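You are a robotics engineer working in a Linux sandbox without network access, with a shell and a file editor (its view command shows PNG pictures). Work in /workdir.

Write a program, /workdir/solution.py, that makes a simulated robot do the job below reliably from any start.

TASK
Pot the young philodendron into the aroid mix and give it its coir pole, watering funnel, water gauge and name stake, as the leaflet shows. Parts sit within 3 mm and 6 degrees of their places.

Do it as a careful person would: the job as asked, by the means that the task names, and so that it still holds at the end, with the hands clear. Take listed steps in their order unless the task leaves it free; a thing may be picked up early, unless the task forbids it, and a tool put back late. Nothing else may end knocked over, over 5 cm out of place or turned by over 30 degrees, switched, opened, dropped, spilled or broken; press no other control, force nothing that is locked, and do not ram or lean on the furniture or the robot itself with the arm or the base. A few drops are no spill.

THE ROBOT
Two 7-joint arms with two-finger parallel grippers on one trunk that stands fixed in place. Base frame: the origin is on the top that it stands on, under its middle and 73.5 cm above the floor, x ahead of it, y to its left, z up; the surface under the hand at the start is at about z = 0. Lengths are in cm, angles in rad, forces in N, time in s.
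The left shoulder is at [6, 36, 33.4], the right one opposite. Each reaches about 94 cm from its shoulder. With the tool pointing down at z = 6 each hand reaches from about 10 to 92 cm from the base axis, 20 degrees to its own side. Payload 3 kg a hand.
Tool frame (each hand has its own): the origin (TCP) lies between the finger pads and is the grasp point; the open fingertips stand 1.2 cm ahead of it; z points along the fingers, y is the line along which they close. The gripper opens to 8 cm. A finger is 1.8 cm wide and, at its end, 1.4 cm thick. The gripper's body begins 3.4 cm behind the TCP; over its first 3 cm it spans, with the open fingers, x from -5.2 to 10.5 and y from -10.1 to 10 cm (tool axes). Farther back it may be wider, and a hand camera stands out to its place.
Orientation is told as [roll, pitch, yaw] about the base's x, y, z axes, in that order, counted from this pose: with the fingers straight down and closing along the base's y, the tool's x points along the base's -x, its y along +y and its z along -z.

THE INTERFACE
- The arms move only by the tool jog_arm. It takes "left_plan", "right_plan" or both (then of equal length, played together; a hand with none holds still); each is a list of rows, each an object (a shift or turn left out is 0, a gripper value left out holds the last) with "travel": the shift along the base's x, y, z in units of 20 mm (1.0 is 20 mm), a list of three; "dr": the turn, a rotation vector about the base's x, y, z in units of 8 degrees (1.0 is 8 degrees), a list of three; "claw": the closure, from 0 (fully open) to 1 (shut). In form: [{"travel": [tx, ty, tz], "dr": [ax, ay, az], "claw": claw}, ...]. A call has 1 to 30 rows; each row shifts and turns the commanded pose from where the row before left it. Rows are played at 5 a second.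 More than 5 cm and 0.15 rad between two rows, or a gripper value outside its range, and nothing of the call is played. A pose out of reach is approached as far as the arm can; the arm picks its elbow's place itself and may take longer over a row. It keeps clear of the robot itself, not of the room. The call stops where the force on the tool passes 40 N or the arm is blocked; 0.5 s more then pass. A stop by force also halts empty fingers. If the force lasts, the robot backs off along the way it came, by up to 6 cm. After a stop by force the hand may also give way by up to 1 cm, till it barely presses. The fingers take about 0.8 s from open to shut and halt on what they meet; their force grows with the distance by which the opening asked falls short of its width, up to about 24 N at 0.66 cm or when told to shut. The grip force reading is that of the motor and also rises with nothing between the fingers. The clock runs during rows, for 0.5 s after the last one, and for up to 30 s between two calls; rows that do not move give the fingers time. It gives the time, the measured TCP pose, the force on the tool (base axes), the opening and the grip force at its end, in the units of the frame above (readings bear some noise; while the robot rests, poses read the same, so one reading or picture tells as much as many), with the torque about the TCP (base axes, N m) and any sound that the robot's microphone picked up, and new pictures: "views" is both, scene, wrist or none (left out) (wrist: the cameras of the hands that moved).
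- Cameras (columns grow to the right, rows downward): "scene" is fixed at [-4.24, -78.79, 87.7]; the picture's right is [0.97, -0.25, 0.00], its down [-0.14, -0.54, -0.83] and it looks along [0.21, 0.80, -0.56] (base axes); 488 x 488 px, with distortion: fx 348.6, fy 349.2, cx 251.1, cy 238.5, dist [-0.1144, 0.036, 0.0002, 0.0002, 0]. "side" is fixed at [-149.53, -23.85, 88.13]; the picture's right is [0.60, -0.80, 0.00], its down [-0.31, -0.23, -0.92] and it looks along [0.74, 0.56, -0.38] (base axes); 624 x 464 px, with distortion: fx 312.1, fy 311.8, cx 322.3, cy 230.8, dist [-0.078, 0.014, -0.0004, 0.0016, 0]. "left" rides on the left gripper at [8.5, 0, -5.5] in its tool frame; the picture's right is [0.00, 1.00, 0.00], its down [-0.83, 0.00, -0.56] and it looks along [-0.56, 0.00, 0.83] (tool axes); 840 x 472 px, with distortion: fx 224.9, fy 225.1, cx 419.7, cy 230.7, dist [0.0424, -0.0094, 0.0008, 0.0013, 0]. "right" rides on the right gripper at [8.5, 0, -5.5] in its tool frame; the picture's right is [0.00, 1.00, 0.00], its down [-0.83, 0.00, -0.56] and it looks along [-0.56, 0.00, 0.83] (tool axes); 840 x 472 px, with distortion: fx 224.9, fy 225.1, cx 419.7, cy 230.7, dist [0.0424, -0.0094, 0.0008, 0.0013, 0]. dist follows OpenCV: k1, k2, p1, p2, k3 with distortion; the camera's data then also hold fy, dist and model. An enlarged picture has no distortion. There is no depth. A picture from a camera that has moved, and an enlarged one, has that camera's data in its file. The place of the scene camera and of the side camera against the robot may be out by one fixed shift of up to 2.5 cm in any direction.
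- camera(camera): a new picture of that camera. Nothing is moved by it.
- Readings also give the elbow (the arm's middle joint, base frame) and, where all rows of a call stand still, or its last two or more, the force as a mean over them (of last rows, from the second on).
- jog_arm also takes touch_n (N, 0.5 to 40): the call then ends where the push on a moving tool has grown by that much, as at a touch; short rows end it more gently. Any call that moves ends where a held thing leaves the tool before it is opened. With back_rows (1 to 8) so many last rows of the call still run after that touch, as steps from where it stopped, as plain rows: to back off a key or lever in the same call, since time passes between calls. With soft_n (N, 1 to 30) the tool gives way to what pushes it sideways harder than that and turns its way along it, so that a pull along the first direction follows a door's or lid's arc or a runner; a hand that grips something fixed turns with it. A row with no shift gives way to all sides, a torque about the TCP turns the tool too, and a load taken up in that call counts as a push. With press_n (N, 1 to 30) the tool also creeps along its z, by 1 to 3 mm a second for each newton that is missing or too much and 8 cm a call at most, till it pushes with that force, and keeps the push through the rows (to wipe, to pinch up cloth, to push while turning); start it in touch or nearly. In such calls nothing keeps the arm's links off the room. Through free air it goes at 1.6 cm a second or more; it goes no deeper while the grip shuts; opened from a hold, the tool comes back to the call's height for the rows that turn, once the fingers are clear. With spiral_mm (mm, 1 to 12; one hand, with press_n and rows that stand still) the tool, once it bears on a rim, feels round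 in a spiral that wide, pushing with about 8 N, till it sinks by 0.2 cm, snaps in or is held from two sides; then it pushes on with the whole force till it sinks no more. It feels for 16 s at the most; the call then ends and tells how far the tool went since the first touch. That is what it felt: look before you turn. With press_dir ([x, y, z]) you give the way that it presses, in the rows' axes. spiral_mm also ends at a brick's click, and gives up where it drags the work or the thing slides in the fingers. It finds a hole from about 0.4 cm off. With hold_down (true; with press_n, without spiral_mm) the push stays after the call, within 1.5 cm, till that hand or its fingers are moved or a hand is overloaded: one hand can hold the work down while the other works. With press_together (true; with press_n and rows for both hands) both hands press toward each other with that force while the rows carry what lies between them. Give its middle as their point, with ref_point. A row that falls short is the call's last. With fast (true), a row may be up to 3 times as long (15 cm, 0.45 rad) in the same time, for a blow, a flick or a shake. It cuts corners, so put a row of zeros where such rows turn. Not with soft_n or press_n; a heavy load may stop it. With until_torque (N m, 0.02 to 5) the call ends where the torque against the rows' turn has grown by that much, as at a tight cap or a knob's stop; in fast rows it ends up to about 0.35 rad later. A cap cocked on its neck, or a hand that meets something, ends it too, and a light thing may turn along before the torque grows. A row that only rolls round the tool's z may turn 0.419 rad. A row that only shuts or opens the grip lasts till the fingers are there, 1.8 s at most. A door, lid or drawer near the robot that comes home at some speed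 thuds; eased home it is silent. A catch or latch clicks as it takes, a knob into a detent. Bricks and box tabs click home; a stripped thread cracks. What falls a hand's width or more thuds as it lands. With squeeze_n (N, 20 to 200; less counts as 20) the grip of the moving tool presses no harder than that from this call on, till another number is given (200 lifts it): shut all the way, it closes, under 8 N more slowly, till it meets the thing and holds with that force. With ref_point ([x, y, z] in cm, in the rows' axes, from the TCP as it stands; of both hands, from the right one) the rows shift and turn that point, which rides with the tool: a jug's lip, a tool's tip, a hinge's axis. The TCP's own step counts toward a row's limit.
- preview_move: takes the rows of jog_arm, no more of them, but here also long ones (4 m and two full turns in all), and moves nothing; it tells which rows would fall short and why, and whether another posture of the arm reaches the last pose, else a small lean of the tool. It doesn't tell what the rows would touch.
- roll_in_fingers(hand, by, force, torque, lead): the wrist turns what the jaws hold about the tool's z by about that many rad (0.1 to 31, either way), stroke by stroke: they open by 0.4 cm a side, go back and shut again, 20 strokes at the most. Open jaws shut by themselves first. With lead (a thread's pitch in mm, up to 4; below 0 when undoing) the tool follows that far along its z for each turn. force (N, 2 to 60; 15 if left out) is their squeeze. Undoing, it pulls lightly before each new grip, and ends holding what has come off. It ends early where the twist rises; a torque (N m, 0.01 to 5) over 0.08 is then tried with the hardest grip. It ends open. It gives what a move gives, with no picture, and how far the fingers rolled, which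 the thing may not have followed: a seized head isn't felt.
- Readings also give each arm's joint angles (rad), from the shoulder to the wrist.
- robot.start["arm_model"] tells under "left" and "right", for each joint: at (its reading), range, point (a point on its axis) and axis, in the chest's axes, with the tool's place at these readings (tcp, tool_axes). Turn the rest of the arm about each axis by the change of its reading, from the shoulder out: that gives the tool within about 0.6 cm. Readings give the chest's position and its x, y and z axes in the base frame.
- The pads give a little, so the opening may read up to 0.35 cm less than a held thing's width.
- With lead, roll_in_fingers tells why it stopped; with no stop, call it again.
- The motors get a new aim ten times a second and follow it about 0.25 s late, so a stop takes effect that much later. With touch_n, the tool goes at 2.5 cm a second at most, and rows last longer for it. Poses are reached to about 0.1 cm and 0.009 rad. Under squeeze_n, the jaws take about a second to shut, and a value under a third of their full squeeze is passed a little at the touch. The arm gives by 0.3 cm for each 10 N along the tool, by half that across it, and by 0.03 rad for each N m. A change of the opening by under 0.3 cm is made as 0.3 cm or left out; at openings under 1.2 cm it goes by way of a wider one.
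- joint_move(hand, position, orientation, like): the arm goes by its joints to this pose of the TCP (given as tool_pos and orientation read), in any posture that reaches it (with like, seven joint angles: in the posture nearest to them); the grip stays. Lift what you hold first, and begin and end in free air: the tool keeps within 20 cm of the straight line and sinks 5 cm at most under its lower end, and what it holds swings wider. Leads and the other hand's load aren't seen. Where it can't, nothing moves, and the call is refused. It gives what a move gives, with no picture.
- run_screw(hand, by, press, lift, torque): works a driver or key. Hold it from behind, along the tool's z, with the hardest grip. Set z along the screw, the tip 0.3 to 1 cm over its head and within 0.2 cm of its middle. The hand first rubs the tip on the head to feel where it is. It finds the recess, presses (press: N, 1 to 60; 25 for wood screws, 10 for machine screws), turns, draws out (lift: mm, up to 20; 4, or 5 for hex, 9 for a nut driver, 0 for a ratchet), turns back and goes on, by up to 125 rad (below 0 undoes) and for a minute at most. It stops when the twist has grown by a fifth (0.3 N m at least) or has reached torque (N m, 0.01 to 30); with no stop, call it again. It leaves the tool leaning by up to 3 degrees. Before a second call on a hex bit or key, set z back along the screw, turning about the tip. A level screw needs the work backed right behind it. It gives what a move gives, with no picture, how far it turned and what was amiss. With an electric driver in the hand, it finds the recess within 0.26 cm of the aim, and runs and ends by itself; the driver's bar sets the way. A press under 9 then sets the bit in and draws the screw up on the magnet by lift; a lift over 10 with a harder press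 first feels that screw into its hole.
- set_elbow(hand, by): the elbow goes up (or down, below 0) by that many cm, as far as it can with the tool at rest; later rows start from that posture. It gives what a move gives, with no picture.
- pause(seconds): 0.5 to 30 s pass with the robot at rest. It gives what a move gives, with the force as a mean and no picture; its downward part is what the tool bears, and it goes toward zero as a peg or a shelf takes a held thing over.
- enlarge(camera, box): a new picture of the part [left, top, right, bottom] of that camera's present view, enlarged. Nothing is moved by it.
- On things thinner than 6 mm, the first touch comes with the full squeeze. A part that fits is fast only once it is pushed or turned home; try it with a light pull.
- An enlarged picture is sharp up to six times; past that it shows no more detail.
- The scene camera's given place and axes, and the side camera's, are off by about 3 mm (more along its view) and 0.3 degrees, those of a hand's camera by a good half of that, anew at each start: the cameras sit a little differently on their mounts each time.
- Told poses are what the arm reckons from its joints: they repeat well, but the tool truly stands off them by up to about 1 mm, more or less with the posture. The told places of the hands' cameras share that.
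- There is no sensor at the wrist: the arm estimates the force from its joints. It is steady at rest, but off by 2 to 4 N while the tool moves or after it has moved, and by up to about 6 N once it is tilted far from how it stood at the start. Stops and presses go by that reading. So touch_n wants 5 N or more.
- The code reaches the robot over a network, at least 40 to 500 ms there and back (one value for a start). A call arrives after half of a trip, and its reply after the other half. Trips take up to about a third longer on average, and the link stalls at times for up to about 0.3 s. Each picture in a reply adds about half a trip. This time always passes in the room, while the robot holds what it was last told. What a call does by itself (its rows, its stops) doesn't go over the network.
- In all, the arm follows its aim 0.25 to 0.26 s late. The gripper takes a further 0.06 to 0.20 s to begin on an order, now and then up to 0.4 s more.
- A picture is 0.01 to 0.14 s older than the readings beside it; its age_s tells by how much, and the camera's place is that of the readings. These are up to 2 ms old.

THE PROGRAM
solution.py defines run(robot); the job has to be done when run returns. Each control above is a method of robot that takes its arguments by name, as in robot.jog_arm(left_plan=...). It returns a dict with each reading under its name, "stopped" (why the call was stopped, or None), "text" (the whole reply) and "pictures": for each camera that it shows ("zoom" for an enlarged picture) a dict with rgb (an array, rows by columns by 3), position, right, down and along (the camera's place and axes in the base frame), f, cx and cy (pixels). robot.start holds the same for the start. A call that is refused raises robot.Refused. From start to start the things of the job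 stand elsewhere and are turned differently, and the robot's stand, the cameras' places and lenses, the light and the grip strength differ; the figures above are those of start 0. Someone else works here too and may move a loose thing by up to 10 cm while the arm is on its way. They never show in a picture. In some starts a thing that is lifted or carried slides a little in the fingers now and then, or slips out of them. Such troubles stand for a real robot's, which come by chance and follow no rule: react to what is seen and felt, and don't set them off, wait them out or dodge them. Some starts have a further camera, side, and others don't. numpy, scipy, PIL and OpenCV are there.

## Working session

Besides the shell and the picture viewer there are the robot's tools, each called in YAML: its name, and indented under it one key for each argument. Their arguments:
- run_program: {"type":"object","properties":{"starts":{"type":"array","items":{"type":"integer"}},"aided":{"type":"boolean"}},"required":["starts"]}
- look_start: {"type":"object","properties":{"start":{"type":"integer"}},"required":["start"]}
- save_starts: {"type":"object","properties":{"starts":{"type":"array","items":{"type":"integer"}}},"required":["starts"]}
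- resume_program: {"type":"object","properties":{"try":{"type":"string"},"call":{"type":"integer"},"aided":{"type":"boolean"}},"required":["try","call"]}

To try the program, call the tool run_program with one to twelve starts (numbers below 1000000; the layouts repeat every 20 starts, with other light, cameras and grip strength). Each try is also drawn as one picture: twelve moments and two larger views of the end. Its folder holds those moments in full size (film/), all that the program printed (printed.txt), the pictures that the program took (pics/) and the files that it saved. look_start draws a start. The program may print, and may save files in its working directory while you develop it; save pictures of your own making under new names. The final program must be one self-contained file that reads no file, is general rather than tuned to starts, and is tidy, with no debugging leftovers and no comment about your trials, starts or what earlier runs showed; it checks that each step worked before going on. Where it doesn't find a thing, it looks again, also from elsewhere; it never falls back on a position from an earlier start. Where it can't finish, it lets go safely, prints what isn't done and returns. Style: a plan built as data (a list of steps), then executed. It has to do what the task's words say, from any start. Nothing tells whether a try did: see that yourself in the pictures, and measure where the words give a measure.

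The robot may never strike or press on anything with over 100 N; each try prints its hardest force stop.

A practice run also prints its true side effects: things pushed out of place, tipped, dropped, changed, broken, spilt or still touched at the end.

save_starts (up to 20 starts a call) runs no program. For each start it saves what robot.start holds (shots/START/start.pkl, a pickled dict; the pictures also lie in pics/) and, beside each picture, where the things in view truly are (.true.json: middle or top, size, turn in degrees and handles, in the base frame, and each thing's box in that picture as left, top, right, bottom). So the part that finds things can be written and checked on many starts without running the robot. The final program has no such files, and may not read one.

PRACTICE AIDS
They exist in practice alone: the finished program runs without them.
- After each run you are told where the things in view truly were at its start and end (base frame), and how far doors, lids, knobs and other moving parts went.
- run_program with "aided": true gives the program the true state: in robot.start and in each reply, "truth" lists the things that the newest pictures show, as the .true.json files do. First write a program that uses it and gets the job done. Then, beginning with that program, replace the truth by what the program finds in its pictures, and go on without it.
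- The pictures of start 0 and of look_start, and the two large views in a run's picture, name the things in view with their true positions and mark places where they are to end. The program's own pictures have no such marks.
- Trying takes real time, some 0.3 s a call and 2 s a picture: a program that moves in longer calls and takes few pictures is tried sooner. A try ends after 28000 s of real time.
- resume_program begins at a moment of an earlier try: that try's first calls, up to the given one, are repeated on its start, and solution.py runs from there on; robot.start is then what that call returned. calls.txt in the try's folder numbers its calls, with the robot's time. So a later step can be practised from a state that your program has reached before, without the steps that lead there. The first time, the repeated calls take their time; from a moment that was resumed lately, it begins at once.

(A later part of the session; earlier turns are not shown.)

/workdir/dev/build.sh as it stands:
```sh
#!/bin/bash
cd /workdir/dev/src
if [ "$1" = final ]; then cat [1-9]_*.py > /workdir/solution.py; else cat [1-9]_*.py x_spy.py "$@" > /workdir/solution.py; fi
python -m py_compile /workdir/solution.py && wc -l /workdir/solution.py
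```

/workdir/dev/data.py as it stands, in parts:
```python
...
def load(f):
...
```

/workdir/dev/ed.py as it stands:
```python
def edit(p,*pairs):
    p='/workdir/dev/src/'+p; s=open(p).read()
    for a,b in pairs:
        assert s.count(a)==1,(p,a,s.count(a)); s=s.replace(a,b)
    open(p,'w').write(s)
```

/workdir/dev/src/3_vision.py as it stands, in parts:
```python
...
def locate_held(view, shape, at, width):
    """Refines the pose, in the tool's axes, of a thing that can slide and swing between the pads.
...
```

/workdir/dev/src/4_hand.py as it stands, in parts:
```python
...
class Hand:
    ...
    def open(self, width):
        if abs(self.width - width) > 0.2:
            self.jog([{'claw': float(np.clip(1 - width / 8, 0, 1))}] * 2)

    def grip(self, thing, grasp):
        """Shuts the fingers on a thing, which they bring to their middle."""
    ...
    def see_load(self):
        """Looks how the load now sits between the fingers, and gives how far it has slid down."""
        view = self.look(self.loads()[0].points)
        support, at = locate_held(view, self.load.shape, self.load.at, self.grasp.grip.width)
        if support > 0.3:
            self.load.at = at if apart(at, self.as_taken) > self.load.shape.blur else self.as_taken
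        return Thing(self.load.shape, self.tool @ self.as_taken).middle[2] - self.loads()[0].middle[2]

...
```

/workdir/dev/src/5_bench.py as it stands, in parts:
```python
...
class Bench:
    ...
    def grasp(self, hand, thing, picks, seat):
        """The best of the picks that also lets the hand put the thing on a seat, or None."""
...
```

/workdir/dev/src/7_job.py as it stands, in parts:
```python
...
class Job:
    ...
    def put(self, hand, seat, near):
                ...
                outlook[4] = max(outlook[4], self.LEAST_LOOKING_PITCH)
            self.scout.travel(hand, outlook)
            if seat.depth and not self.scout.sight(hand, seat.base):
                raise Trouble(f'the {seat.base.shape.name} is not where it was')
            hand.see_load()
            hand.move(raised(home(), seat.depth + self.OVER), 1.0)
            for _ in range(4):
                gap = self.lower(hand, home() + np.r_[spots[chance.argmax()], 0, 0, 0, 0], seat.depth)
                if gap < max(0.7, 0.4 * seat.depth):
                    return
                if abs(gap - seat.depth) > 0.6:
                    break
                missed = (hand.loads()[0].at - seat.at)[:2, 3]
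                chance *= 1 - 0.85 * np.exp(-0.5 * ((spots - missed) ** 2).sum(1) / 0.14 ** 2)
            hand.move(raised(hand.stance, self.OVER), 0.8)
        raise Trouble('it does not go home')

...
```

```bash
cd /workdir && python - <<'E'
exec(open('dev/ed.py').read())
edit('4_hand.py', ("""        support, at = locate_held(view, self.load.shape, self.load.at, self.grasp.grip.width)
        if support > 0.3:
""", """        fits = [locate_held(view, self.load.shape, self.as_taken, self.grasp.grip.width)]
        if self.load.at is not self.as_taken:
            fits.append(locate_held(view, self.load.shape, self.load.at, self.grasp.grip.width))
        support, at = fits[-1] if fits[-1][0] > fits[0][0] + 0.02 else fits[0]
        if support > 0.3:
"""))
edit('7_job.py', ("""                if gap < max(0.7, 0.4 * seat.depth):
                    return
""", """                has_given_way = hand.load.shape.is_soft and gap < -0.6
                if gap < max(0.7, 0.4 * seat.depth) and not has_given_way:
                    return
"""))
E
grep -n "class Thing" -A22 dev/src/2_shapes.py; awk 'length>120' dev/src/[1-7]_*.py; grep -n "^PLAN" -A12 dev/src/*.py; sed -n 90,130p dev/src/x_spy.py; dev/L 043_start306 30 75 190
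```

```text
175:class Thing:
176-    """A shape, the pose of its foot and, if it has one, its seat."""
177-
178-    def __init__(self, shape, at, seat=None):
179-        self.shape, self.at, self.seat = shape, at, seat
180-
181-    @property
182-    def points(self):
183-        return moved(self.at, self.shape.points)
184-
185-    @property
186-    def middle(self):
187-        return moved(self.at, self.shape.middle[None])[0]
188-
189-    @property
190-    def is_sunk(self):
191-        """Whether it sits in a hole or over a peg."""
192-        return self.seat is not None and self.seat.depth > 0
193-
194-    @property
195-    def showing(self):
196-        """The shape without what is sunk in its seat."""
197-        return self.shape.above(self.seat.depth) if self.is_sunk and not self.shape.is_hollow else self.shape
dev/src/2_shapes.py:81:PLANTER = Shape('planter', (
dev/src/2_shapes.py-82-    drum('glaze', 0, 9.08, 6.5, 7.5)._replace(sharp=False),
dev/src/2_shapes.py-83-    drum('rim', 9.08, 9.08, 7.5),
dev/src/2_shapes.py-84-    drum('soil', 9.1, 9.1, 6.98),
dev/src/2_shapes.py-85-    drum('hole', 8.5, 8.5, 2.31, at=(0, -3.1)),
dev/src/2_shapes.py-86-    drum('white', SOIL_HEIGHT, SOIL_HEIGHT, 0.96, at=(4.8, 1.6)),
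dev/src/2_shapes.py-87-    drum('hole', SOIL_HEIGHT, SOIL_HEIGHT, 0.61, at=(4.8, 1.6)),
dev/src/2_shapes.py-88-    block('white', SOIL_HEIGHT, SOIL_HEIGHT, (1.73, 0.95), at=(-4.7, 1.2)),
dev/src/2_shapes.py-89-    block('hole', SOIL_HEIGHT, SOIL_HEIGHT, (1.21, 0.46), at=(-4.7, 1.2)),
dev/src/2_shapes.py-90-    drum('green', 8.5, 8.93, 2.0, at=(0, 3.4)),
dev/src/2_shapes.py-91-    drum('green', 8.93, 10.85, 0.7, at=(0, 3.4)),
dev/src/2_shapes.py-92-), ('soil', 5.0))
dev/src/2_shapes.py-93-
dev/src/2_shapes.py:94:PLANT = Shape('philodendron', (
dev/src/2_shapes.py-95-    drum('pot', 0, 4.74, 1.97, 2.38),
dev/src/2_shapes.py-96-    drum('soil', 4.74, 4.74, 2.24),
dev/src/2_shapes.py-97-    stalk((0.03, -0.25, 4.6), (-0.04, -0.1, 9.63), 0.32),
dev/src/2_shapes.py-98-    leaf((-0.01, -1.69, 9.4), (-1.05, -5.8, 9.86), (1.64, -0.56, 0.06), (-0.27, -0.07, 0.04)),
dev/src/2_shapes.py-99-    leaf((1.24, -0.92, 10.47), (4.65, -3.28, 10.91), (0.89, 1.37, 0.01), (0.24, -0.11, 0.34)),
dev/src/2_shapes.py-100-    leaf((-1.23, -0.62, 10.88), (-5.38, -1.94, 12.36), (0.46, -1.65, 0.02), (-0.12, 0.1, 0.55)),
dev/src/2_shapes.py-101-    leaf((0.13, -0.34, 12.73), (0.62, -3.57, 15.13), (1.27, 0.19, 0.07), (-0.06, 0.02, 0.44)),
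dev/src/2_shapes.py-102-), ('leaf', 2.5), (
dev/src/2_shapes.py-103-    Grip((0.25, -1.5, 13.7), 0, (282,), (10, -5, 20), 4.4, 4.0, 2.6, -5.5),
dev/src/2_shapes.py-104-    Grip((0.25, -1.5, 13.7), 0, (102,), (-10, -20, 5), 4.4, 4.0, 2.6, -5.5),
dev/src/2_shapes.py-105-    Grip((0.25, -1.5, 13.7), 0, (282, 102), (10, -50, 50), 4.4, 4.0, 2.6, -5.5),
dev/src/2_shapes.py-106-), falls=((35, 86), (80, 86), (125, 86), (180, 72), (230, 70), (292, 70), (345, 72)), rescues=(
--
dev/src/2_shapes.py:162:PLANTER_TOP = Shape('planter top', PLANTER.pieces[1:2])
dev/src/2_shapes.py-163-IN_HOLDER = pose(z=0.4)
dev/src/2_shapes.py-164-HOLDER_DEPTH = 2.15
dev/src/2_shapes.py-165-
dev/src/2_shapes.py-166-
dev/src/2_shapes.py-167-class Seat(namedtuple('Seat', 'base offset depth')):
dev/src/2_shapes.py-168-    """A place on another thing, and how deep a part goes in or on there."""
dev/src/2_shapes.py-169-
dev/src/2_shapes.py-170-    @property
dev/src/2_shapes.py-171-    def at(self):
dev/src/2_shapes.py-172-        return self.base.at @ self.offset
dev/src/2_shapes.py-173-
dev/src/2_shapes.py-174-
--
dev/src/2_shapes.py:237:PLAN = (
dev/src/2_shapes.py-238-    Step('philodendron', PLANT, 'planter', pose(0, -3.12, 5.6), 2.9),
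dev/src/2_shapes.py-239-    Step('water gauge', GAUGE, 'planter', pose(4.8, 1.6, 5.8), 2.75),
dev/src/2_shapes.py-240-    Step('name stake', STAKE, 'planter', pose(-4.7, 1.2, 5.6), 2.95),
dev/src/2_shapes.py-241-    Step('first pole section', POLE, 'planter', pose(0, 3.4, 9.0), 2.0),
dev/src/2_shapes.py-242-    Step('second pole section', POLE, 'first pole section', pose(z=7.0), 2.0),
dev/src/2_shapes.py-243-    Step('third pole section', POLE, 'second pole section', pose(z=7.0), 2.0),
dev/src/2_shapes.py-244-    Step('funnel', FUNNEL, 'third pole section', pose(z=7.0), 2.0),
dev/src/2_shapes.py-245-)
_run = run
def run(robot):
    global SPY
    SPY = Spy(robot)
    try: _run(SPY)
    finally: _print(len(SAID) - 1, 'troubles;', SAID and SAID[-1][:150], 'calls', SPY.calls, 't', SPY.last['time'], 'cpu %.0f' % time.process_time())awk: fatal: cannot open file `/workdir/runs/043_start306/log.txt' for reading: No such file or directory
```

```bash
cd /workdir && dev/build.sh final && cp solution.py dev/final_v44.py && mkdir -p dev/src/old/v44 && cp dev/src/[1-7]_*.py dev/src/old/v44/ && python -m pyflakes solution.py 2>&1 | head
```

```text
1778 /workdir/solution.py
python3.13: No module named pyflakes
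```

run_program:
  starts: [306]

```text
start 306: the program ran to its end; ended at 508 s after 370 calls; force stops 0; side effects: none; picture: runs/047_start306/film.png
truly, at the start (base frame, cm): young philodendron middle [31.6, 25.4, 8.5], turned -109.0 degrees; coir pole section middle [37.6, -15.0, 5.4], turned -110.0 degrees; coir pole section middle [31.7, -27.0, 5.4], turned -177.0 degrees; coir pole section middle [49.6, -15.5, 5.4], turned -43.0 degrees; watering funnel middle [42.7, -29.3, 3.3], turned -134.0 degrees; water gauge middle [36.8, 36.7, 4.8], turned 123.0 degrees; bamboo name stake middle [43.1, 33.5, 4.9], turned -90.0 degrees; leaflet middle [65.7, 3.4, 13.3], turned -93.0 degrees; glazed planter middle [35.0, 3.5, 6.4], turned -90.0 degrees; work board middle [36.2, 3.5, 1.8], turned -90.0 degrees
truly, at the end (base frame, cm): young philodendron middle [30.0, 3.7, 14.1], turned -89.0 degrees; coir pole section middle [38.4, 3.5, 21.4], turned -109.0 degrees; coir pole section middle [38.4, 3.6, 28.4], turned -176.0 degrees; coir pole section middle [38.4, 3.5, 14.4], turned -43.0 degrees; watering funnel middle [38.4, 3.5, 33.3], turned -133.0 degrees; water gauge middle [36.5, -1.3, 10.6], turned 108.0 degrees; bamboo name stake middle [36.2, 8.2, 10.1], turned -91.0 degrees
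funnel: it is no longer where it was
All parts are in their places.
```

View /workdir/runs/047_start306/film.png

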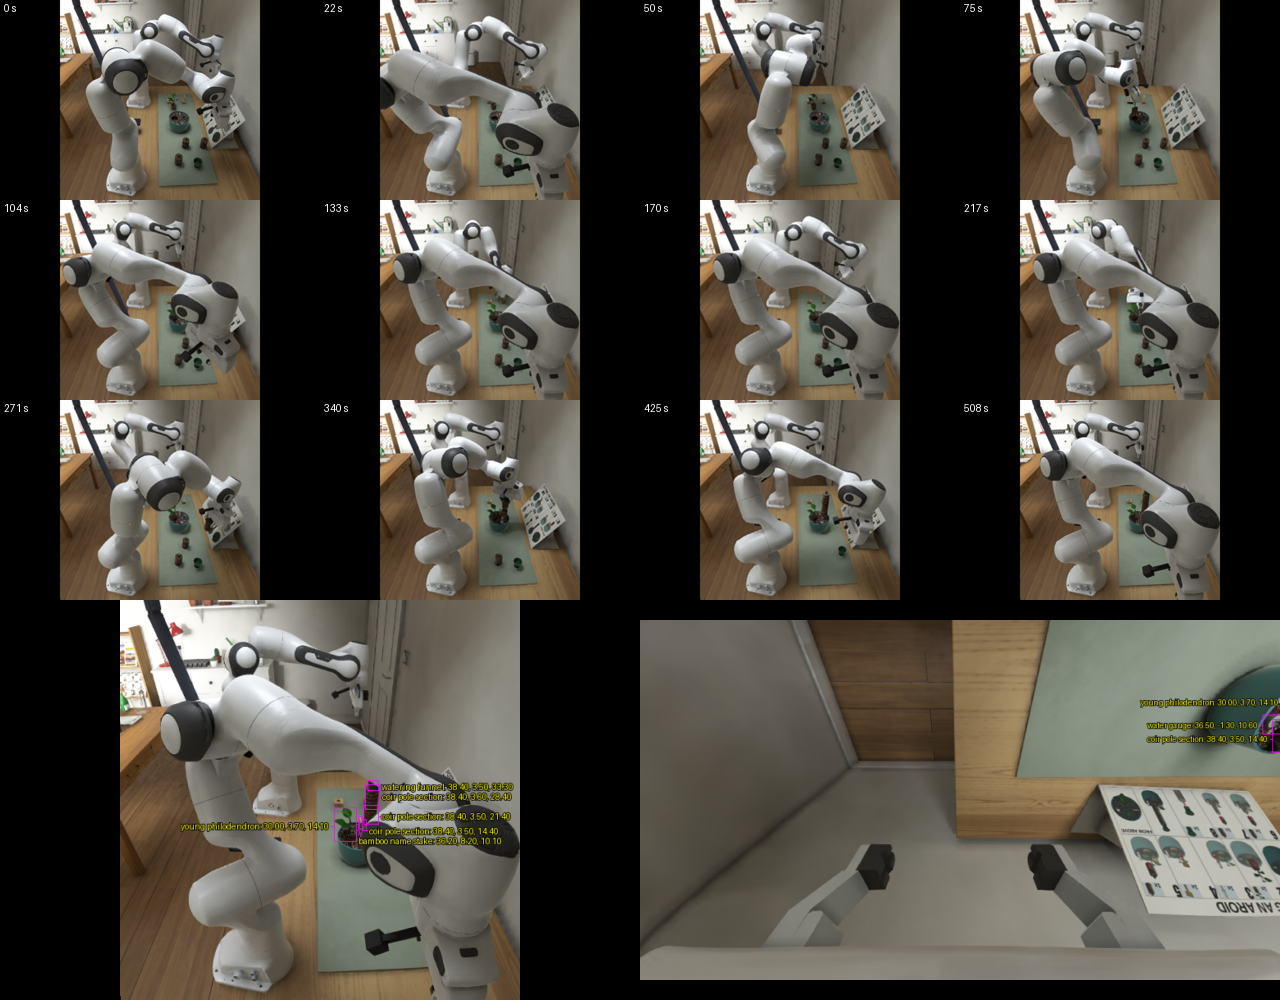

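run_program:
  starts: [416,417,418,419,420,421,422,423,424,425,426,427]

```text
start 416: the program ran to its end; ended at 458 s after 341 calls; force stops 0; side effects: none; picture: runs/048_start416/film.png
truly, at the start (base frame, cm): young philodendron middle [40.6, 27.4, 8.5], turned -56.0 degrees; coir pole section middle [50.0, -4.3, 5.4], turned -23.0 degrees; coir pole section middle [31.9, -23.4, 5.4], turned 69.0 degrees; coir pole section middle [33.0, -10.9, 5.4], turned 81.0 degrees; watering funnel middle [39.7, -21.1, 3.3], turned 29.0 degrees; water gauge middle [51.4, 42.2, 4.8], turned 62.0 degrees; bamboo name stake middle [43.1, 38.5, 4.9], turned -90.0 degrees; leaflet middle [66.6, 8.0, 13.3], turned -90.0 degrees; glazed planter middle [35.0, 8.5, 6.4], turned -90.0 degrees; work board middle [36.2, 8.5, 1.8], turned -90.0 degrees
truly, at the end (base frame, cm): young philodendron middle [30.0, 8.8, 14.1], turned -90.0 degrees; coir pole section middle [38.4, 8.5, 14.4], turned -24.0 degrees; coir pole section middle [38.5, 8.6, 28.4], turned 69.0 degrees; coir pole section middle [38.4, 8.6, 21.4], turned 81.0 degrees; watering funnel middle [38.5, 8.5, 33.3], turned 29.0 degrees; water gauge middle [36.5, 3.7, 10.6], turned 62.0 degrees; bamboo name stake middle [36.2, 13.2, 10.1], turned -91.0 degrees
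All parts are in their places.

start 417: the program ran to its end; ended at 473 s after 333 calls; force stops 0; side effects: none; picture: runs/048_start417/film.png
truly, at the start (base frame, cm): young philodendron middle [34.7, 17.8, 8.5], turned 16.0 degrees; coir pole section middle [45.7, -15.4, 5.4], turned -42.0 degrees; coir pole section middle [32.7, -29.6, 5.4], turned 159.0 degrees; coir pole section middle [45.2, 13.2, 5.4], turned -97.0 degrees; watering funnel middle [47.3, -28.2, 3.3], turned 142.0 degrees; water gauge middle [34.9, 28.4, 4.8], turned 116.0 degrees; bamboo name stake middle [43.1, 28.5, 4.9], turned -90.0 degrees; leaflet middle [65.0, -1.7, 13.3], turned -91.0 degrees; glazed planter middle [35.0, -1.5, 6.4], turned -90.0 degrees; work board middle [36.2, -1.5, 1.8], turned -90.0 degrees
truly, at the end (base frame, cm): young philodendron middle [30.0, -1.2, 14.1], turned -90.0 degrees; coir pole section middle [38.4, -1.5, 14.4], turned -28.0 degrees; coir pole section middle [38.4, -1.4, 21.4], turned 158.0 degrees; coir pole section middle [38.4, -1.4, 28.4], turned -97.0 degrees; watering funnel middle [38.3, -1.4, 33.3], turned 142.0 degrees; water gauge middle [36.5, -6.3, 10.6], turned 116.0 degrees; bamboo name stake middle [36.1, 3.2, 10.1], turned -90.0 degrees
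All parts are in their places.

start 418: the program ran to its end; ended at 548 s after 359 calls; force stops 0; side effects: none; picture: runs/048_start418/film.png
truly, at the start (base frame, cm): young philodendron middle [24.8, 21.0, 8.5], turned -50.0 degrees; coir pole section middle [28.6, -10.1, 5.4], turned -101.0 degrees; coir pole section middle [36.7, -33.8, 5.4], turned -118.0 degrees; coir pole section middle [45.9, -9.8, 5.4], turned 100.0 degrees; watering funnel middle [34.2, -19.5, 3.3], turned 35.0 degrees; water gauge middle [38.2, 38.2, 4.8], turned -79.0 degrees; bamboo name stake middle [38.1, 33.5, 4.9], turned -90.0 degrees; leaflet middle [60.2, 0.4, 13.3], turned -88.0 degrees; glazed planter middle [30.0, 3.5, 6.4], turned -90.0 degrees; work board middle [31.2, 3.5, 1.8], turned -90.0 degrees
truly, at the end (base frame, cm): young philodendron middle [25.0, 3.7, 14.1], turned -89.0 degrees; coir pole section middle [33.4, 3.5, 21.4], turned -101.0 degrees; coir pole section middle [33.4, 3.5, 28.4], turned -118.0 degrees; coir pole section middle [33.4, 3.5, 14.4], turned 114.0 degrees; watering funnel middle [33.4, 3.5, 33.3], turned 35.0 degrees; water gauge middle [31.5, -1.3, 10.6], turned -155.0 degrees; bamboo name stake middle [31.1, 8.2, 10.1], turned -90.0 degrees
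All parts are in their places.

start 419: the program ran to its end; ended at 651 s after 449 calls; force stops 0; side effects: none; picture: runs/048_start419/film.png
truly, at the start (base frame, cm): young philodendron middle [47.2, 14.2, 8.5], turned -175.0 degrees; coir pole section middle [48.2, -9.3, 5.4], turned -93.0 degrees; coir pole section middle [50.3, -27.2, 5.4], turned -98.0 degrees; coir pole section middle [44.5, -16.2, 5.4], turned 135.0 degrees; watering funnel middle [34.6, -31.1, 3.3], turned -52.0 degrees; water gauge middle [36.8, 36.4, 4.8], turned 119.0 degrees; bamboo name stake middle [43.1, 28.5, 4.9], turned -90.0 degrees; leaflet middle [65.1, -2.7, 13.3], turned -92.0 degrees; glazed planter middle [35.0, -1.5, 6.4], turned -90.0 degrees; work board middle [36.2, -1.5, 1.8], turned -90.0 degrees
truly, at the end (base frame, cm): young philodendron middle [30.0, -1.3, 14.1], turned -88.0 degrees; coir pole section middle [38.4, -1.5, 21.4], turned -93.0 degrees; coir pole section middle [38.4, -1.5, 14.4], turned -68.0 degrees; coir pole section middle [38.4, -1.5, 28.4], turned 136.0 degrees; watering funnel middle [38.4, -1.5, 33.3], turned -51.0 degrees; water gauge middle [36.6, -6.3, 10.6], turned 119.0 degrees; bamboo name stake middle [36.2, 3.2, 10.1], turned -91.0 degrees
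philodendron: it is no longer where it was
second pole section: no hand can take it there
All parts are in their places.

start 420: the program ran to its end; ended at 625 s after 462 calls; force stops 0; side effects: none; picture: runs/048_start420/film.png
truly, at the start (base frame, cm): young philodendron middle [38.5, 20.4, 8.5], turned 165.0 degrees; coir pole section middle [36.5, -17.2, 5.4], turned 131.0 degrees; coir pole section middle [48.5, -24.5, 5.4], turned 71.0 degrees; coir pole section middle [49.0, -4.8, 5.4], turned -92.0 degrees; watering funnel middle [38.8, -30.0, 3.3], turned -170.0 degrees; water gauge middle [48.5, 39.6, 4.8], turned -157.0 degrees; bamboo name stake middle [43.1, 33.5, 4.9], turned -90.0 degrees; leaflet middle [66.2, 7.3, 13.3], turned -91.0 degrees; glazed planter middle [35.0, 3.5, 6.4], turned -90.0 degrees; work board middle [36.2, 3.5, 1.8], turned -90.0 degrees
truly, at the end (base frame, cm): young philodendron middle [30.0, 3.8, 14.1], turned -90.0 degrees; coir pole section middle [38.4, 3.5, 21.4], turned 131.0 degrees; coir pole section middle [38.4, 3.5, 28.4], turned 71.0 degrees; coir pole section middle [38.4, 3.5, 14.4], turned -92.0 degrees; watering funnel middle [38.5, 3.5, 33.3], turned 146.0 degrees; water gauge middle [36.6, -1.3, 10.6], turned -157.0 degrees; bamboo name stake middle [36.1, 8.2, 10.1], turned -90.0 degrees
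funnel: it is not in the fingers
All parts are in their places.

start 421: the program ran to its end; ended at 452 s after 330 calls; force stops 0; side effects: none; picture: runs/048_start421/film.png
truly, at the start (base frame, cm): young philodendron middle [31.9, 11.8, 8.5], turned 131.0 degrees; coir pole section middle [50.7, -14.9, 5.4], turned 141.0 degrees; coir pole section middle [48.8, -35.4, 5.4], turned 96.0 degrees; coir pole section middle [47.9, -27.5, 5.4], turned -80.0 degrees; watering funnel middle [29.8, -46.4, 3.3], turned -129.0 degrees; water gauge middle [42.0, 25.0, 4.8], turned -133.0 degrees; bamboo name stake middle [43.1, 18.5, 4.9], turned -90.0 degrees; leaflet middle [65.6, -12.7, 13.3], turned -88.0 degrees; glazed planter middle [35.0, -11.5, 6.4], turned -90.0 degrees
truly, at the end (base frame, cm): young philodendron middle [30.0, -11.2, 14.1], turned -90.0 degrees; coir pole section middle [38.4, -11.5, 14.4], turned 140.0 degrees; coir pole section middle [38.5, -11.4, 28.4], turned 97.0 degrees; coir pole section middle [38.4, -11.5, 21.4], turned -80.0 degrees; watering funnel middle [38.5, -11.5, 33.3], turned -129.0 degrees; water gauge middle [36.5, -16.3, 10.6], turned 152.0 degrees; bamboo name stake middle [36.2, -6.8, 10.1], turned -91.0 degrees
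All parts are in their places.

start 422: the program ran to its end; ended at 455 s after 329 calls; force stops 0; side effects: none; picture: runs/048_start422/film.png
truly, at the start (base frame, cm): young philodendron middle [32.2, 15.8, 8.5], turned 23.0 degrees; coir pole section middle [41.5, -15.9, 5.4], turned 136.0 degrees; coir pole section middle [40.3, -39.2, 5.4], turned 17.0 degrees; coir pole section middle [48.6, -7.5, 5.4], turned -130.0 degrees; watering funnel middle [38.2, -28.6, 3.3], turned -143.0 degrees; water gauge middle [46.6, 23.4, 4.8], turned 75.0 degrees; bamboo name stake middle [43.1, 28.5, 4.9], turned -90.0 degrees; leaflet middle [66.2, -6.4, 13.3], turned -89.0 degrees; glazed planter middle [35.0, -1.5, 6.4], turned -90.0 degrees; work board middle [36.2, -1.5, 1.8], turned -90.0 degrees
truly, at the end (base frame, cm): young philodendron middle [30.0, -1.2, 14.1], turned -91.0 degrees; coir pole section middle [38.4, -1.5, 21.4], turned 136.0 degrees; coir pole section middle [38.5, -1.5, 28.4], turned 18.0 degrees; coir pole section middle [38.4, -1.5, 14.4], turned -130.0 degrees; watering funnel middle [38.5, -1.4, 33.3], turned -143.0 degrees; water gauge middle [36.6, -6.3, 10.6], turned 90.0 degrees; bamboo name stake middle [36.1, 3.2, 10.1], turned -91.0 degrees
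All parts are in their places.

start 423: the program ran to its end; ended at 492 s after 377 calls; force stops 0; side effects: none; picture: runs/048_start423/film.png
truly, at the start (base frame, cm): young philodendron middle [35.5, 21.1, 8.5], turned -88.0 degrees; coir pole section middle [34.0, -11.8, 5.4], turned -117.0 degrees; coir pole section middle [25.3, -29.7, 5.4], turned -21.0 degrees; coir pole section middle [44.8, -15.1, 5.4], turned -92.0 degrees; watering funnel middle [41.1, -28.1, 3.3], turned -152.0 degrees; water gauge middle [46.7, 17.0, 4.8], turned -168.0 degrees; bamboo name stake middle [38.1, 33.5, 4.9], turned -90.0 degrees; leaflet middle [60.1, 13.0, 13.3], turned -89.0 degrees
truly, at the end (base frame, cm): young philodendron middle [25.1, 3.7, 14.1], turned -88.0 degrees; coir pole section middle [33.3, 3.5, 14.4], turned -72.0 degrees; coir pole section middle [33.4, 3.5, 28.4], turned -21.0 degrees; coir pole section middle [33.4, 3.5, 21.4], turned -92.0 degrees; watering funnel middle [33.4, 3.6, 33.3], turned -152.0 degrees; water gauge middle [31.5, -1.3, 10.6], turned -168.0 degrees; bamboo name stake middle [31.2, 8.2, 10.1], turned -90.0 degrees
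All parts are in their places.

start 424: the program ran to its end; ended at 441 s after 331 calls; force stops 0; side effects: none; picture: runs/048_start424/film.png
truly, at the start (base frame, cm): young philodendron middle [46.4, 13.9, 8.5], turned 1.0 degrees; coir pole section middle [32.9, -17.0, 5.4], turned -77.0 degrees; coir pole section middle [33.8, -25.2, 5.4], turned 16.0 degrees; coir pole section middle [42.0, -17.9, 5.4], turned 78.0 degrees; watering funnel middle [45.6, -37.3, 3.3], turned 95.0 degrees; bamboo name stake middle [43.1, 28.5, 4.9], turned -90.0 degrees; glazed planter middle [35.0, -1.5, 6.4], turned -90.0 degrees; leaflet middle [64.4, 0.0, 13.3], turned -90.0 degrees; work board middle [36.2, -1.5, 1.8], turned -90.0 degrees
truly, at the end (base frame, cm): young philodendron middle [30.0, -1.1, 14.1], turned -91.0 degrees; coir pole section middle [38.4, -1.5, 21.4], turned -77.0 degrees; coir pole section middle [38.4, -1.5, 28.4], turned 17.0 degrees; coir pole section middle [38.4, -1.5, 14.4], turned 107.0 degrees; watering funnel middle [38.5, -1.5, 33.3], turned 95.0 degrees; water gauge middle [36.5, -6.3, 10.6], turned -71.0 degrees; bamboo name stake middle [36.1, 3.2, 10.1], turned -90.0 degrees
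All parts are in their places.

start 425: the program ran to its end; ended at 566 s after 398 calls; force stops 0; side effects: none; picture: runs/048_start425/film.png
truly, at the start (base frame, cm): young philodendron middle [30.6, 25.5, 8.5], turned 103.0 degrees; coir pole section middle [31.7, -11.1, 5.4], turned -11.0 degrees; coir pole section middle [26.1, -33.3, 5.4], turned -114.0 degrees; coir pole section middle [45.7, 5.4, 5.4], turned 119.0 degrees; watering funnel middle [40.1, -20.5, 3.3], turned 174.0 degrees; water gauge middle [30.9, 36.7, 4.8], turned -40.0 degrees; bamboo name stake middle [38.1, 33.5, 4.9], turned -90.0 degrees; leaflet middle [61.0, 6.3, 13.3], turned -90.0 degrees; glazed planter middle [30.0, 3.5, 6.4], turned -90.0 degrees; work board middle [31.2, 3.5, 1.8], turned -90.0 degrees
truly, at the end (base frame, cm): young philodendron middle [25.1, 3.8, 14.1], turned -90.0 degrees; coir pole section middle [33.4, 3.5, 21.4], turned -10.0 degrees; coir pole section middle [33.5, 3.5, 28.4], turned -115.0 degrees; coir pole section middle [33.4, 3.5, 14.4], turned 119.0 degrees; watering funnel middle [33.5, 3.5, 33.3], turned 174.0 degrees; water gauge middle [31.6, -1.3, 10.6], turned -40.0 degrees; bamboo name stake middle [31.2, 8.2, 10.1], turned -90.0 degrees
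philodendron: it is no longer where it was
All parts are in their places.

start 426: the program ran to its end; ended at 497 s after 370 calls; force stops 0; side effects: none; picture: runs/048_start426/film.png
truly, at the start (base frame, cm): young philodendron middle [31.6, 25.4, 8.5], turned -109.0 degrees; coir pole section middle [37.6, -15.0, 5.4], turned -110.0 degrees; coir pole section middle [31.7, -27.0, 5.4], turned -177.0 degrees; coir pole section middle [49.6, -15.5, 5.4], turned -42.0 degrees; watering funnel middle [42.7, -29.3, 3.3], turned -134.0 degrees; water gauge middle [36.8, 36.7, 4.8], turned 123.0 degrees; bamboo name stake middle [43.1, 33.5, 4.9], turned -90.0 degrees; leaflet middle [65.7, 3.4, 13.3], turned -93.0 degrees; glazed planter middle [34.9, 3.5, 6.4], turned -90.0 degrees; work board middle [36.2, 3.5, 1.8], turned -90.0 degrees
truly, at the end (base frame, cm): young philodendron middle [30.0, 3.9, 14.1], turned -91.0 degrees; coir pole section middle [38.4, 3.5, 21.4], turned -110.0 degrees; coir pole section middle [38.4, 3.5, 28.4], turned -176.0 degrees; coir pole section middle [38.4, 3.5, 14.4], turned -43.0 degrees; watering funnel middle [38.4, 3.5, 33.3], turned -135.0 degrees; water gauge middle [36.5, -1.3, 10.6], turned 108.0 degrees; bamboo name stake middle [36.2, 8.2, 10.1], turned -90.0 degrees
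philodendron: it is no longer where it was
All parts are in their places.

start 427: the program ran to its end; ended at 727 s after 432 calls; force stops 2, the hardest at 40 N; side effects: none; picture: runs/048_start427/film.png
truly, at the start (base frame, cm): young philodendron middle [37.1, 22.9, 8.5], turned 104.0 degrees; coir pole section middle [28.0, -10.0, 5.4], turned 110.0 degrees; coir pole section middle [28.4, -25.4, 5.4], turned 127.0 degrees; coir pole section middle [36.6, -12.0, 5.4], turned 152.0 degrees; watering funnel middle [36.7, -30.1, 3.3], turned 97.0 degrees; water gauge middle [27.2, 36.3, 4.8], turned -56.0 degrees; bamboo name stake middle [38.1, 33.5, 4.9], turned -90.0 degrees; leaflet middle [60.7, 3.0, 13.3], turned -93.0 degrees; glazed planter middle [29.9, 3.5, 6.4], turned -90.0 degrees
truly, at the end (base frame, cm): young philodendron middle [25.1, 3.8, 14.1], turned -90.0 degrees; coir pole section middle [33.4, 3.5, 21.4], turned 110.0 degrees; coir pole section middle [33.5, 3.5, 28.4], turned 128.0 degrees; coir pole section middle [33.4, 3.5, 14.4], turned -161.0 degrees; watering funnel middle [33.5, 3.5, 33.3], turned 97.0 degrees; water gauge middle [31.5, -1.3, 10.6], turned -55.0 degrees; bamboo name stake middle [31.2, 8.2, 10.1], turned -90.0 degrees
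first pole section: it is not in the fingers
All parts are in their places.
```

```bash
cd /workdir/runs/048_start427 && ls . | head -20 && ls pics | wc -l && head -3 calls.txt && grep -n -i "stop\|force\|left the" calls.txt | head -30
```

```text
calls.txt
film
film.png
pics
printed.txt
solution.py
156
1 0.3 s preview_move
2 2.0 s jog_arm
3 5.9 s jog_arm
```

View /workdir/runs/048_start427/film.png

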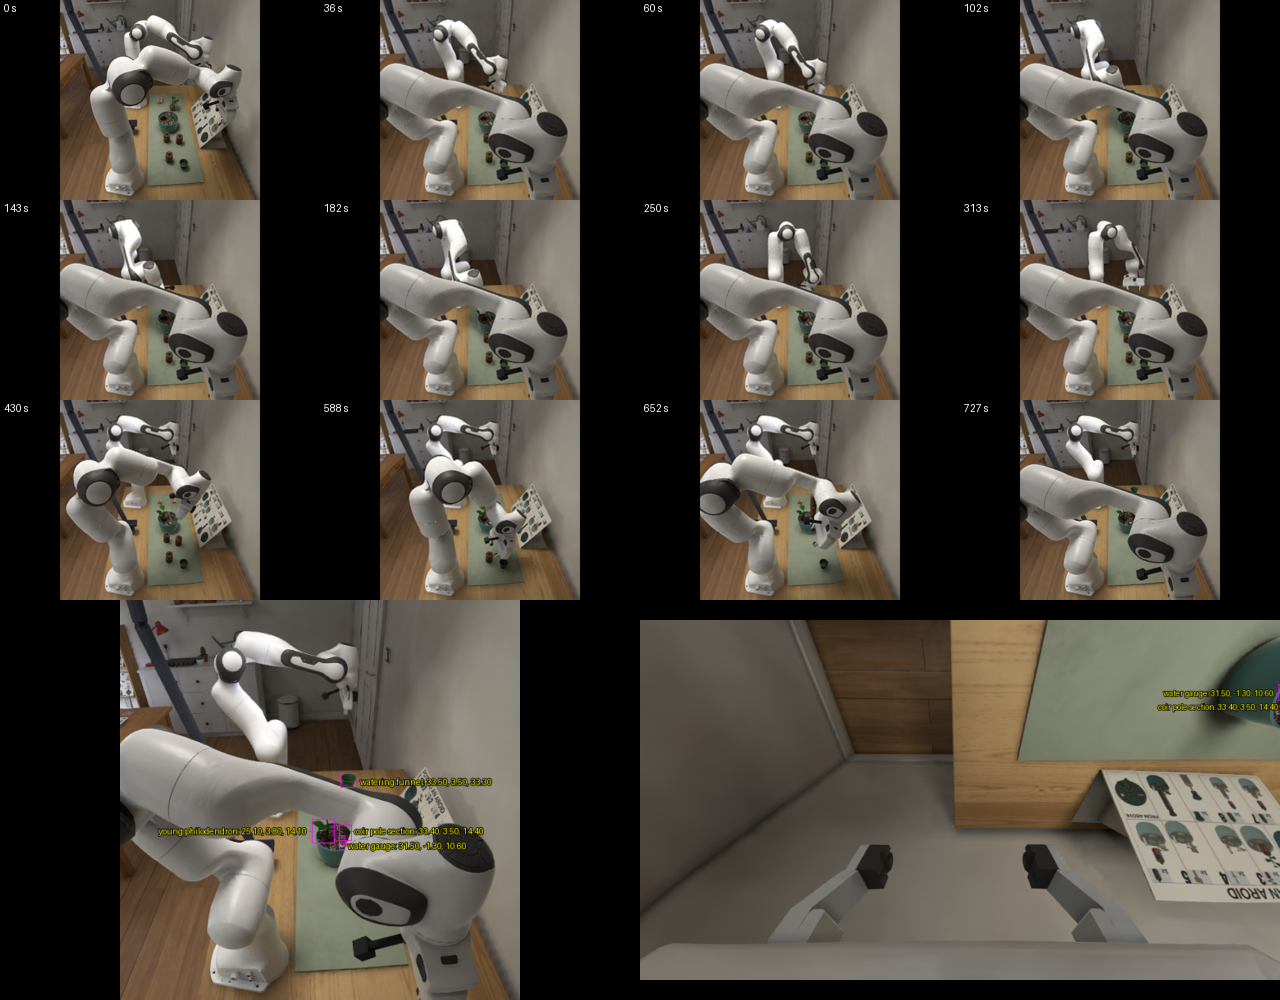

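```bash
cd /workdir/runs/048_start427 && awk '$2>300 && $2<600' calls.txt | awk '{printf "%s:%s:%s  ", $1,$2,substr($4,1,4)}' | fold -w 220; echo; ls pics | grep png | tr '\n' ' '; cat pics/$(ls pics | grep json | sed -n 40p) | head -c 600
```

```text
176:300.9:jog_  177:302.6:jog_  178:304.0:paus  179:304.4:enla  180:305.9:prev  181:310.6:jog_  182:313.3:jog_  183:317.2:jog_  184:317.6:prev  185:318.1:prev  186:319.5:paus  187:319.9:enla  188:322.5:jog_  189:323.9:pa
us  190:324.3:enla  191:326.9:jog_  192:328.3:paus  193:328.7:enla  194:330.2:jog_  195:332.9:jog_  196:335.0:jog_  197:336.4:paus  198:336.8:enla  199:337.7:prev  200:340.0:jog_  201:343.7:jog_  202:344.8:jog_  203:346.
2:paus  204:346.6:enla  205:348.3:paus  206:348.7:enla  207:350.3:jog_  208:352.2:jog_  209:353.6:paus  210:354.6:jog_  211:360.4:jog_  212:362.1:jog_  213:364.6:jog_  214:366.0:paus  215:366.4:enla  216:367.2:prev  217:
369.9:jog_  218:376.0:jog_  219:377.1:jog_  220:377.5:prev  221:381.4:jog_  222:383.2:jog_  223:384.8:jog_  224:386.1:paus  225:386.6:enla  226:388.8:jog_  227:390.2:paus  228:390.6:enla  229:395.2:prev  230:398.1:jog_  
231:400.6:jog_  232:402.1:jog_  233:402.4:prev  234:402.9:prev  235:404.3:paus  236:404.6:enla  237:407.2:jog_  238:408.6:paus  239:409.0:enla  240:411.5:jog_  241:412.9:paus  242:413.3:enla  243:414.7:jog_  244:418.0:jo
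g_  245:420.1:jog_  246:421.5:paus  247:421.9:enla  248:423.1:prev  249:425.8:jog_  250:427.5:jog_  251:427.9:prev  252:429.6:jog_  253:432.5:jog_  254:433.6:jog_  255:435.1:jog_  256:436.5:paus  257:436.9:enla  258:441.
3:prev  259:443.8:jog_  260:446.3:jog_  261:448.2:jog_  262:448.6:prev  263:449.0:prev  264:450.4:paus  265:450.9:enla  266:453.4:jog_  267:454.8:paus  268:455.2:enla  269:457.8:jog_  270:459.2:paus  271:459.6:enla  272:
461.0:jog_  273:464.3:jog_  274:466.4:jog_  275:467.8:paus  276:468.2:enla  277:469.4:prev  278:472.1:jog_  279:475.0:jog_  280:476.7:jog_  281:478.1:paus  282:478.5:enla  283:480.2:paus  284:480.6:enla  285:482.5:jog_  
286:484.4:jog_  287:485.8:paus  288:486.9:jog_  289:491.7:jog_  290:493.2:jog_  291:495.7:jog_  292:497.1:paus  293:497.5:enla  294:498.2:prev  295:500.1:jog_  296:503.6:jog_  297:504.7:jog_  298:506.2:jog_  299:507.6:pa
us  300:508.0:enla  301:511.2:prev  302:515.1:jog_  303:517.6:jog_  304:519.5:jog_  305:519.9:prev  306:520.3:prev  307:521.7:paus  308:522.1:enla  309:524.7:jog_  310:526.1:paus  311:526.5:enla  312:529.1:jog_  313:530.
5:paus  314:530.9:enla  315:532.3:jog_  316:535.6:jog_  317:537.7:jog_  318:539.1:paus  319:539.5:enla  320:540.7:prev  321:543.8:jog_  322:546.3:jog_  323:547.4:jog_  324:548.8:paus  325:549.2:enla  326:550.9:paus  327:
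551.3:enla  328:554.1:jog_  329:556.0:jog_  330:557.4:paus  331:558.5:jog_  332:563.0:jog_  333:564.7:jog_  334:567.2:jog_  335:568.6:paus  336:569.0:enla  337:569.7:prev  338:570.8:jog_  339:574.7:jog_  340:575.8:jog_  
341:577.3:jog_  342:578.7:paus  343:579.1:enla  344:581.2:prev  345:583.3:jog_  346:585.8:jog_  347:587.5:jog_  348:587.9:prev  349:588.3:prev  350:589.7:paus  351:590.1:enla  352:592.6:jog_  353:594.0:paus  354:594.4:en
la  355:597.0:jog_  356:598.5:paus  357:598.9:enla  
000_left.png 000_right.png 000_scene.png 000_side.png 013_zoom.png 017_zoom.png 023_zoom.png 033_zoom.png 037_zoom.png 041_zoom.png 047_zoom.png 056_zoom.png 059_zoom.png 102_zoom.png 104_zoom.png 115_zoom.png 124_zoom.png 128_zoom.png 131_zoom.png 137_zoom.png 144_zoom.png 146_zoom.png 157_zoom.png 166_zoom.png 175_zoom.png 178_zoom.png 182_zoom.png 187_zoom.png 194_zoom.png 196_zoom.png 206_zoom.png 214_zoom.png 223_zoom.png 226_zoom.png 229_zoom.png 235_zoom.png 241_zoom.png 244_zoom.png 253_zoom.png 264_zoom.png 268_zoom.png 276_zoom.png 280_zoom.png 283_zoom.png 288_zoom.png 299_zoom.png 307_zoom.png 311_zoom.png 314_zoom.png 319_zoom.png 326_zoom.png 328_zoom.png 337_zoom.png 345_zoom.png 353_zoom.png 356_zoom.png 360_zoom.png 365_zoom.png 371_zoom.png 373_zoom.png 383_zoom.png 390_zoom.png 399_zoom.png 402_zoom.png 405_zoom.png 410_zoom.png 417_zoom.png 419_zoom.png 428_zoom.png 435_zoom.png 444_zoom.png 447_zoom.png 450_zoom.png 455_zoom.png 462_zoom.png 464_zoom.png 473_zoom.png 480_zoom.png {"position": [43.09, -19.45, 40.16], "right": [-0.0004, 1.0, 0.0042], "down": [1.0, 0.0004, -0.0026], "along": [-0.0026, 0.0042, -1.0], "f": 738.7, "cx": 431.0, "cy": -16.9, "age_s": 0.044}
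```

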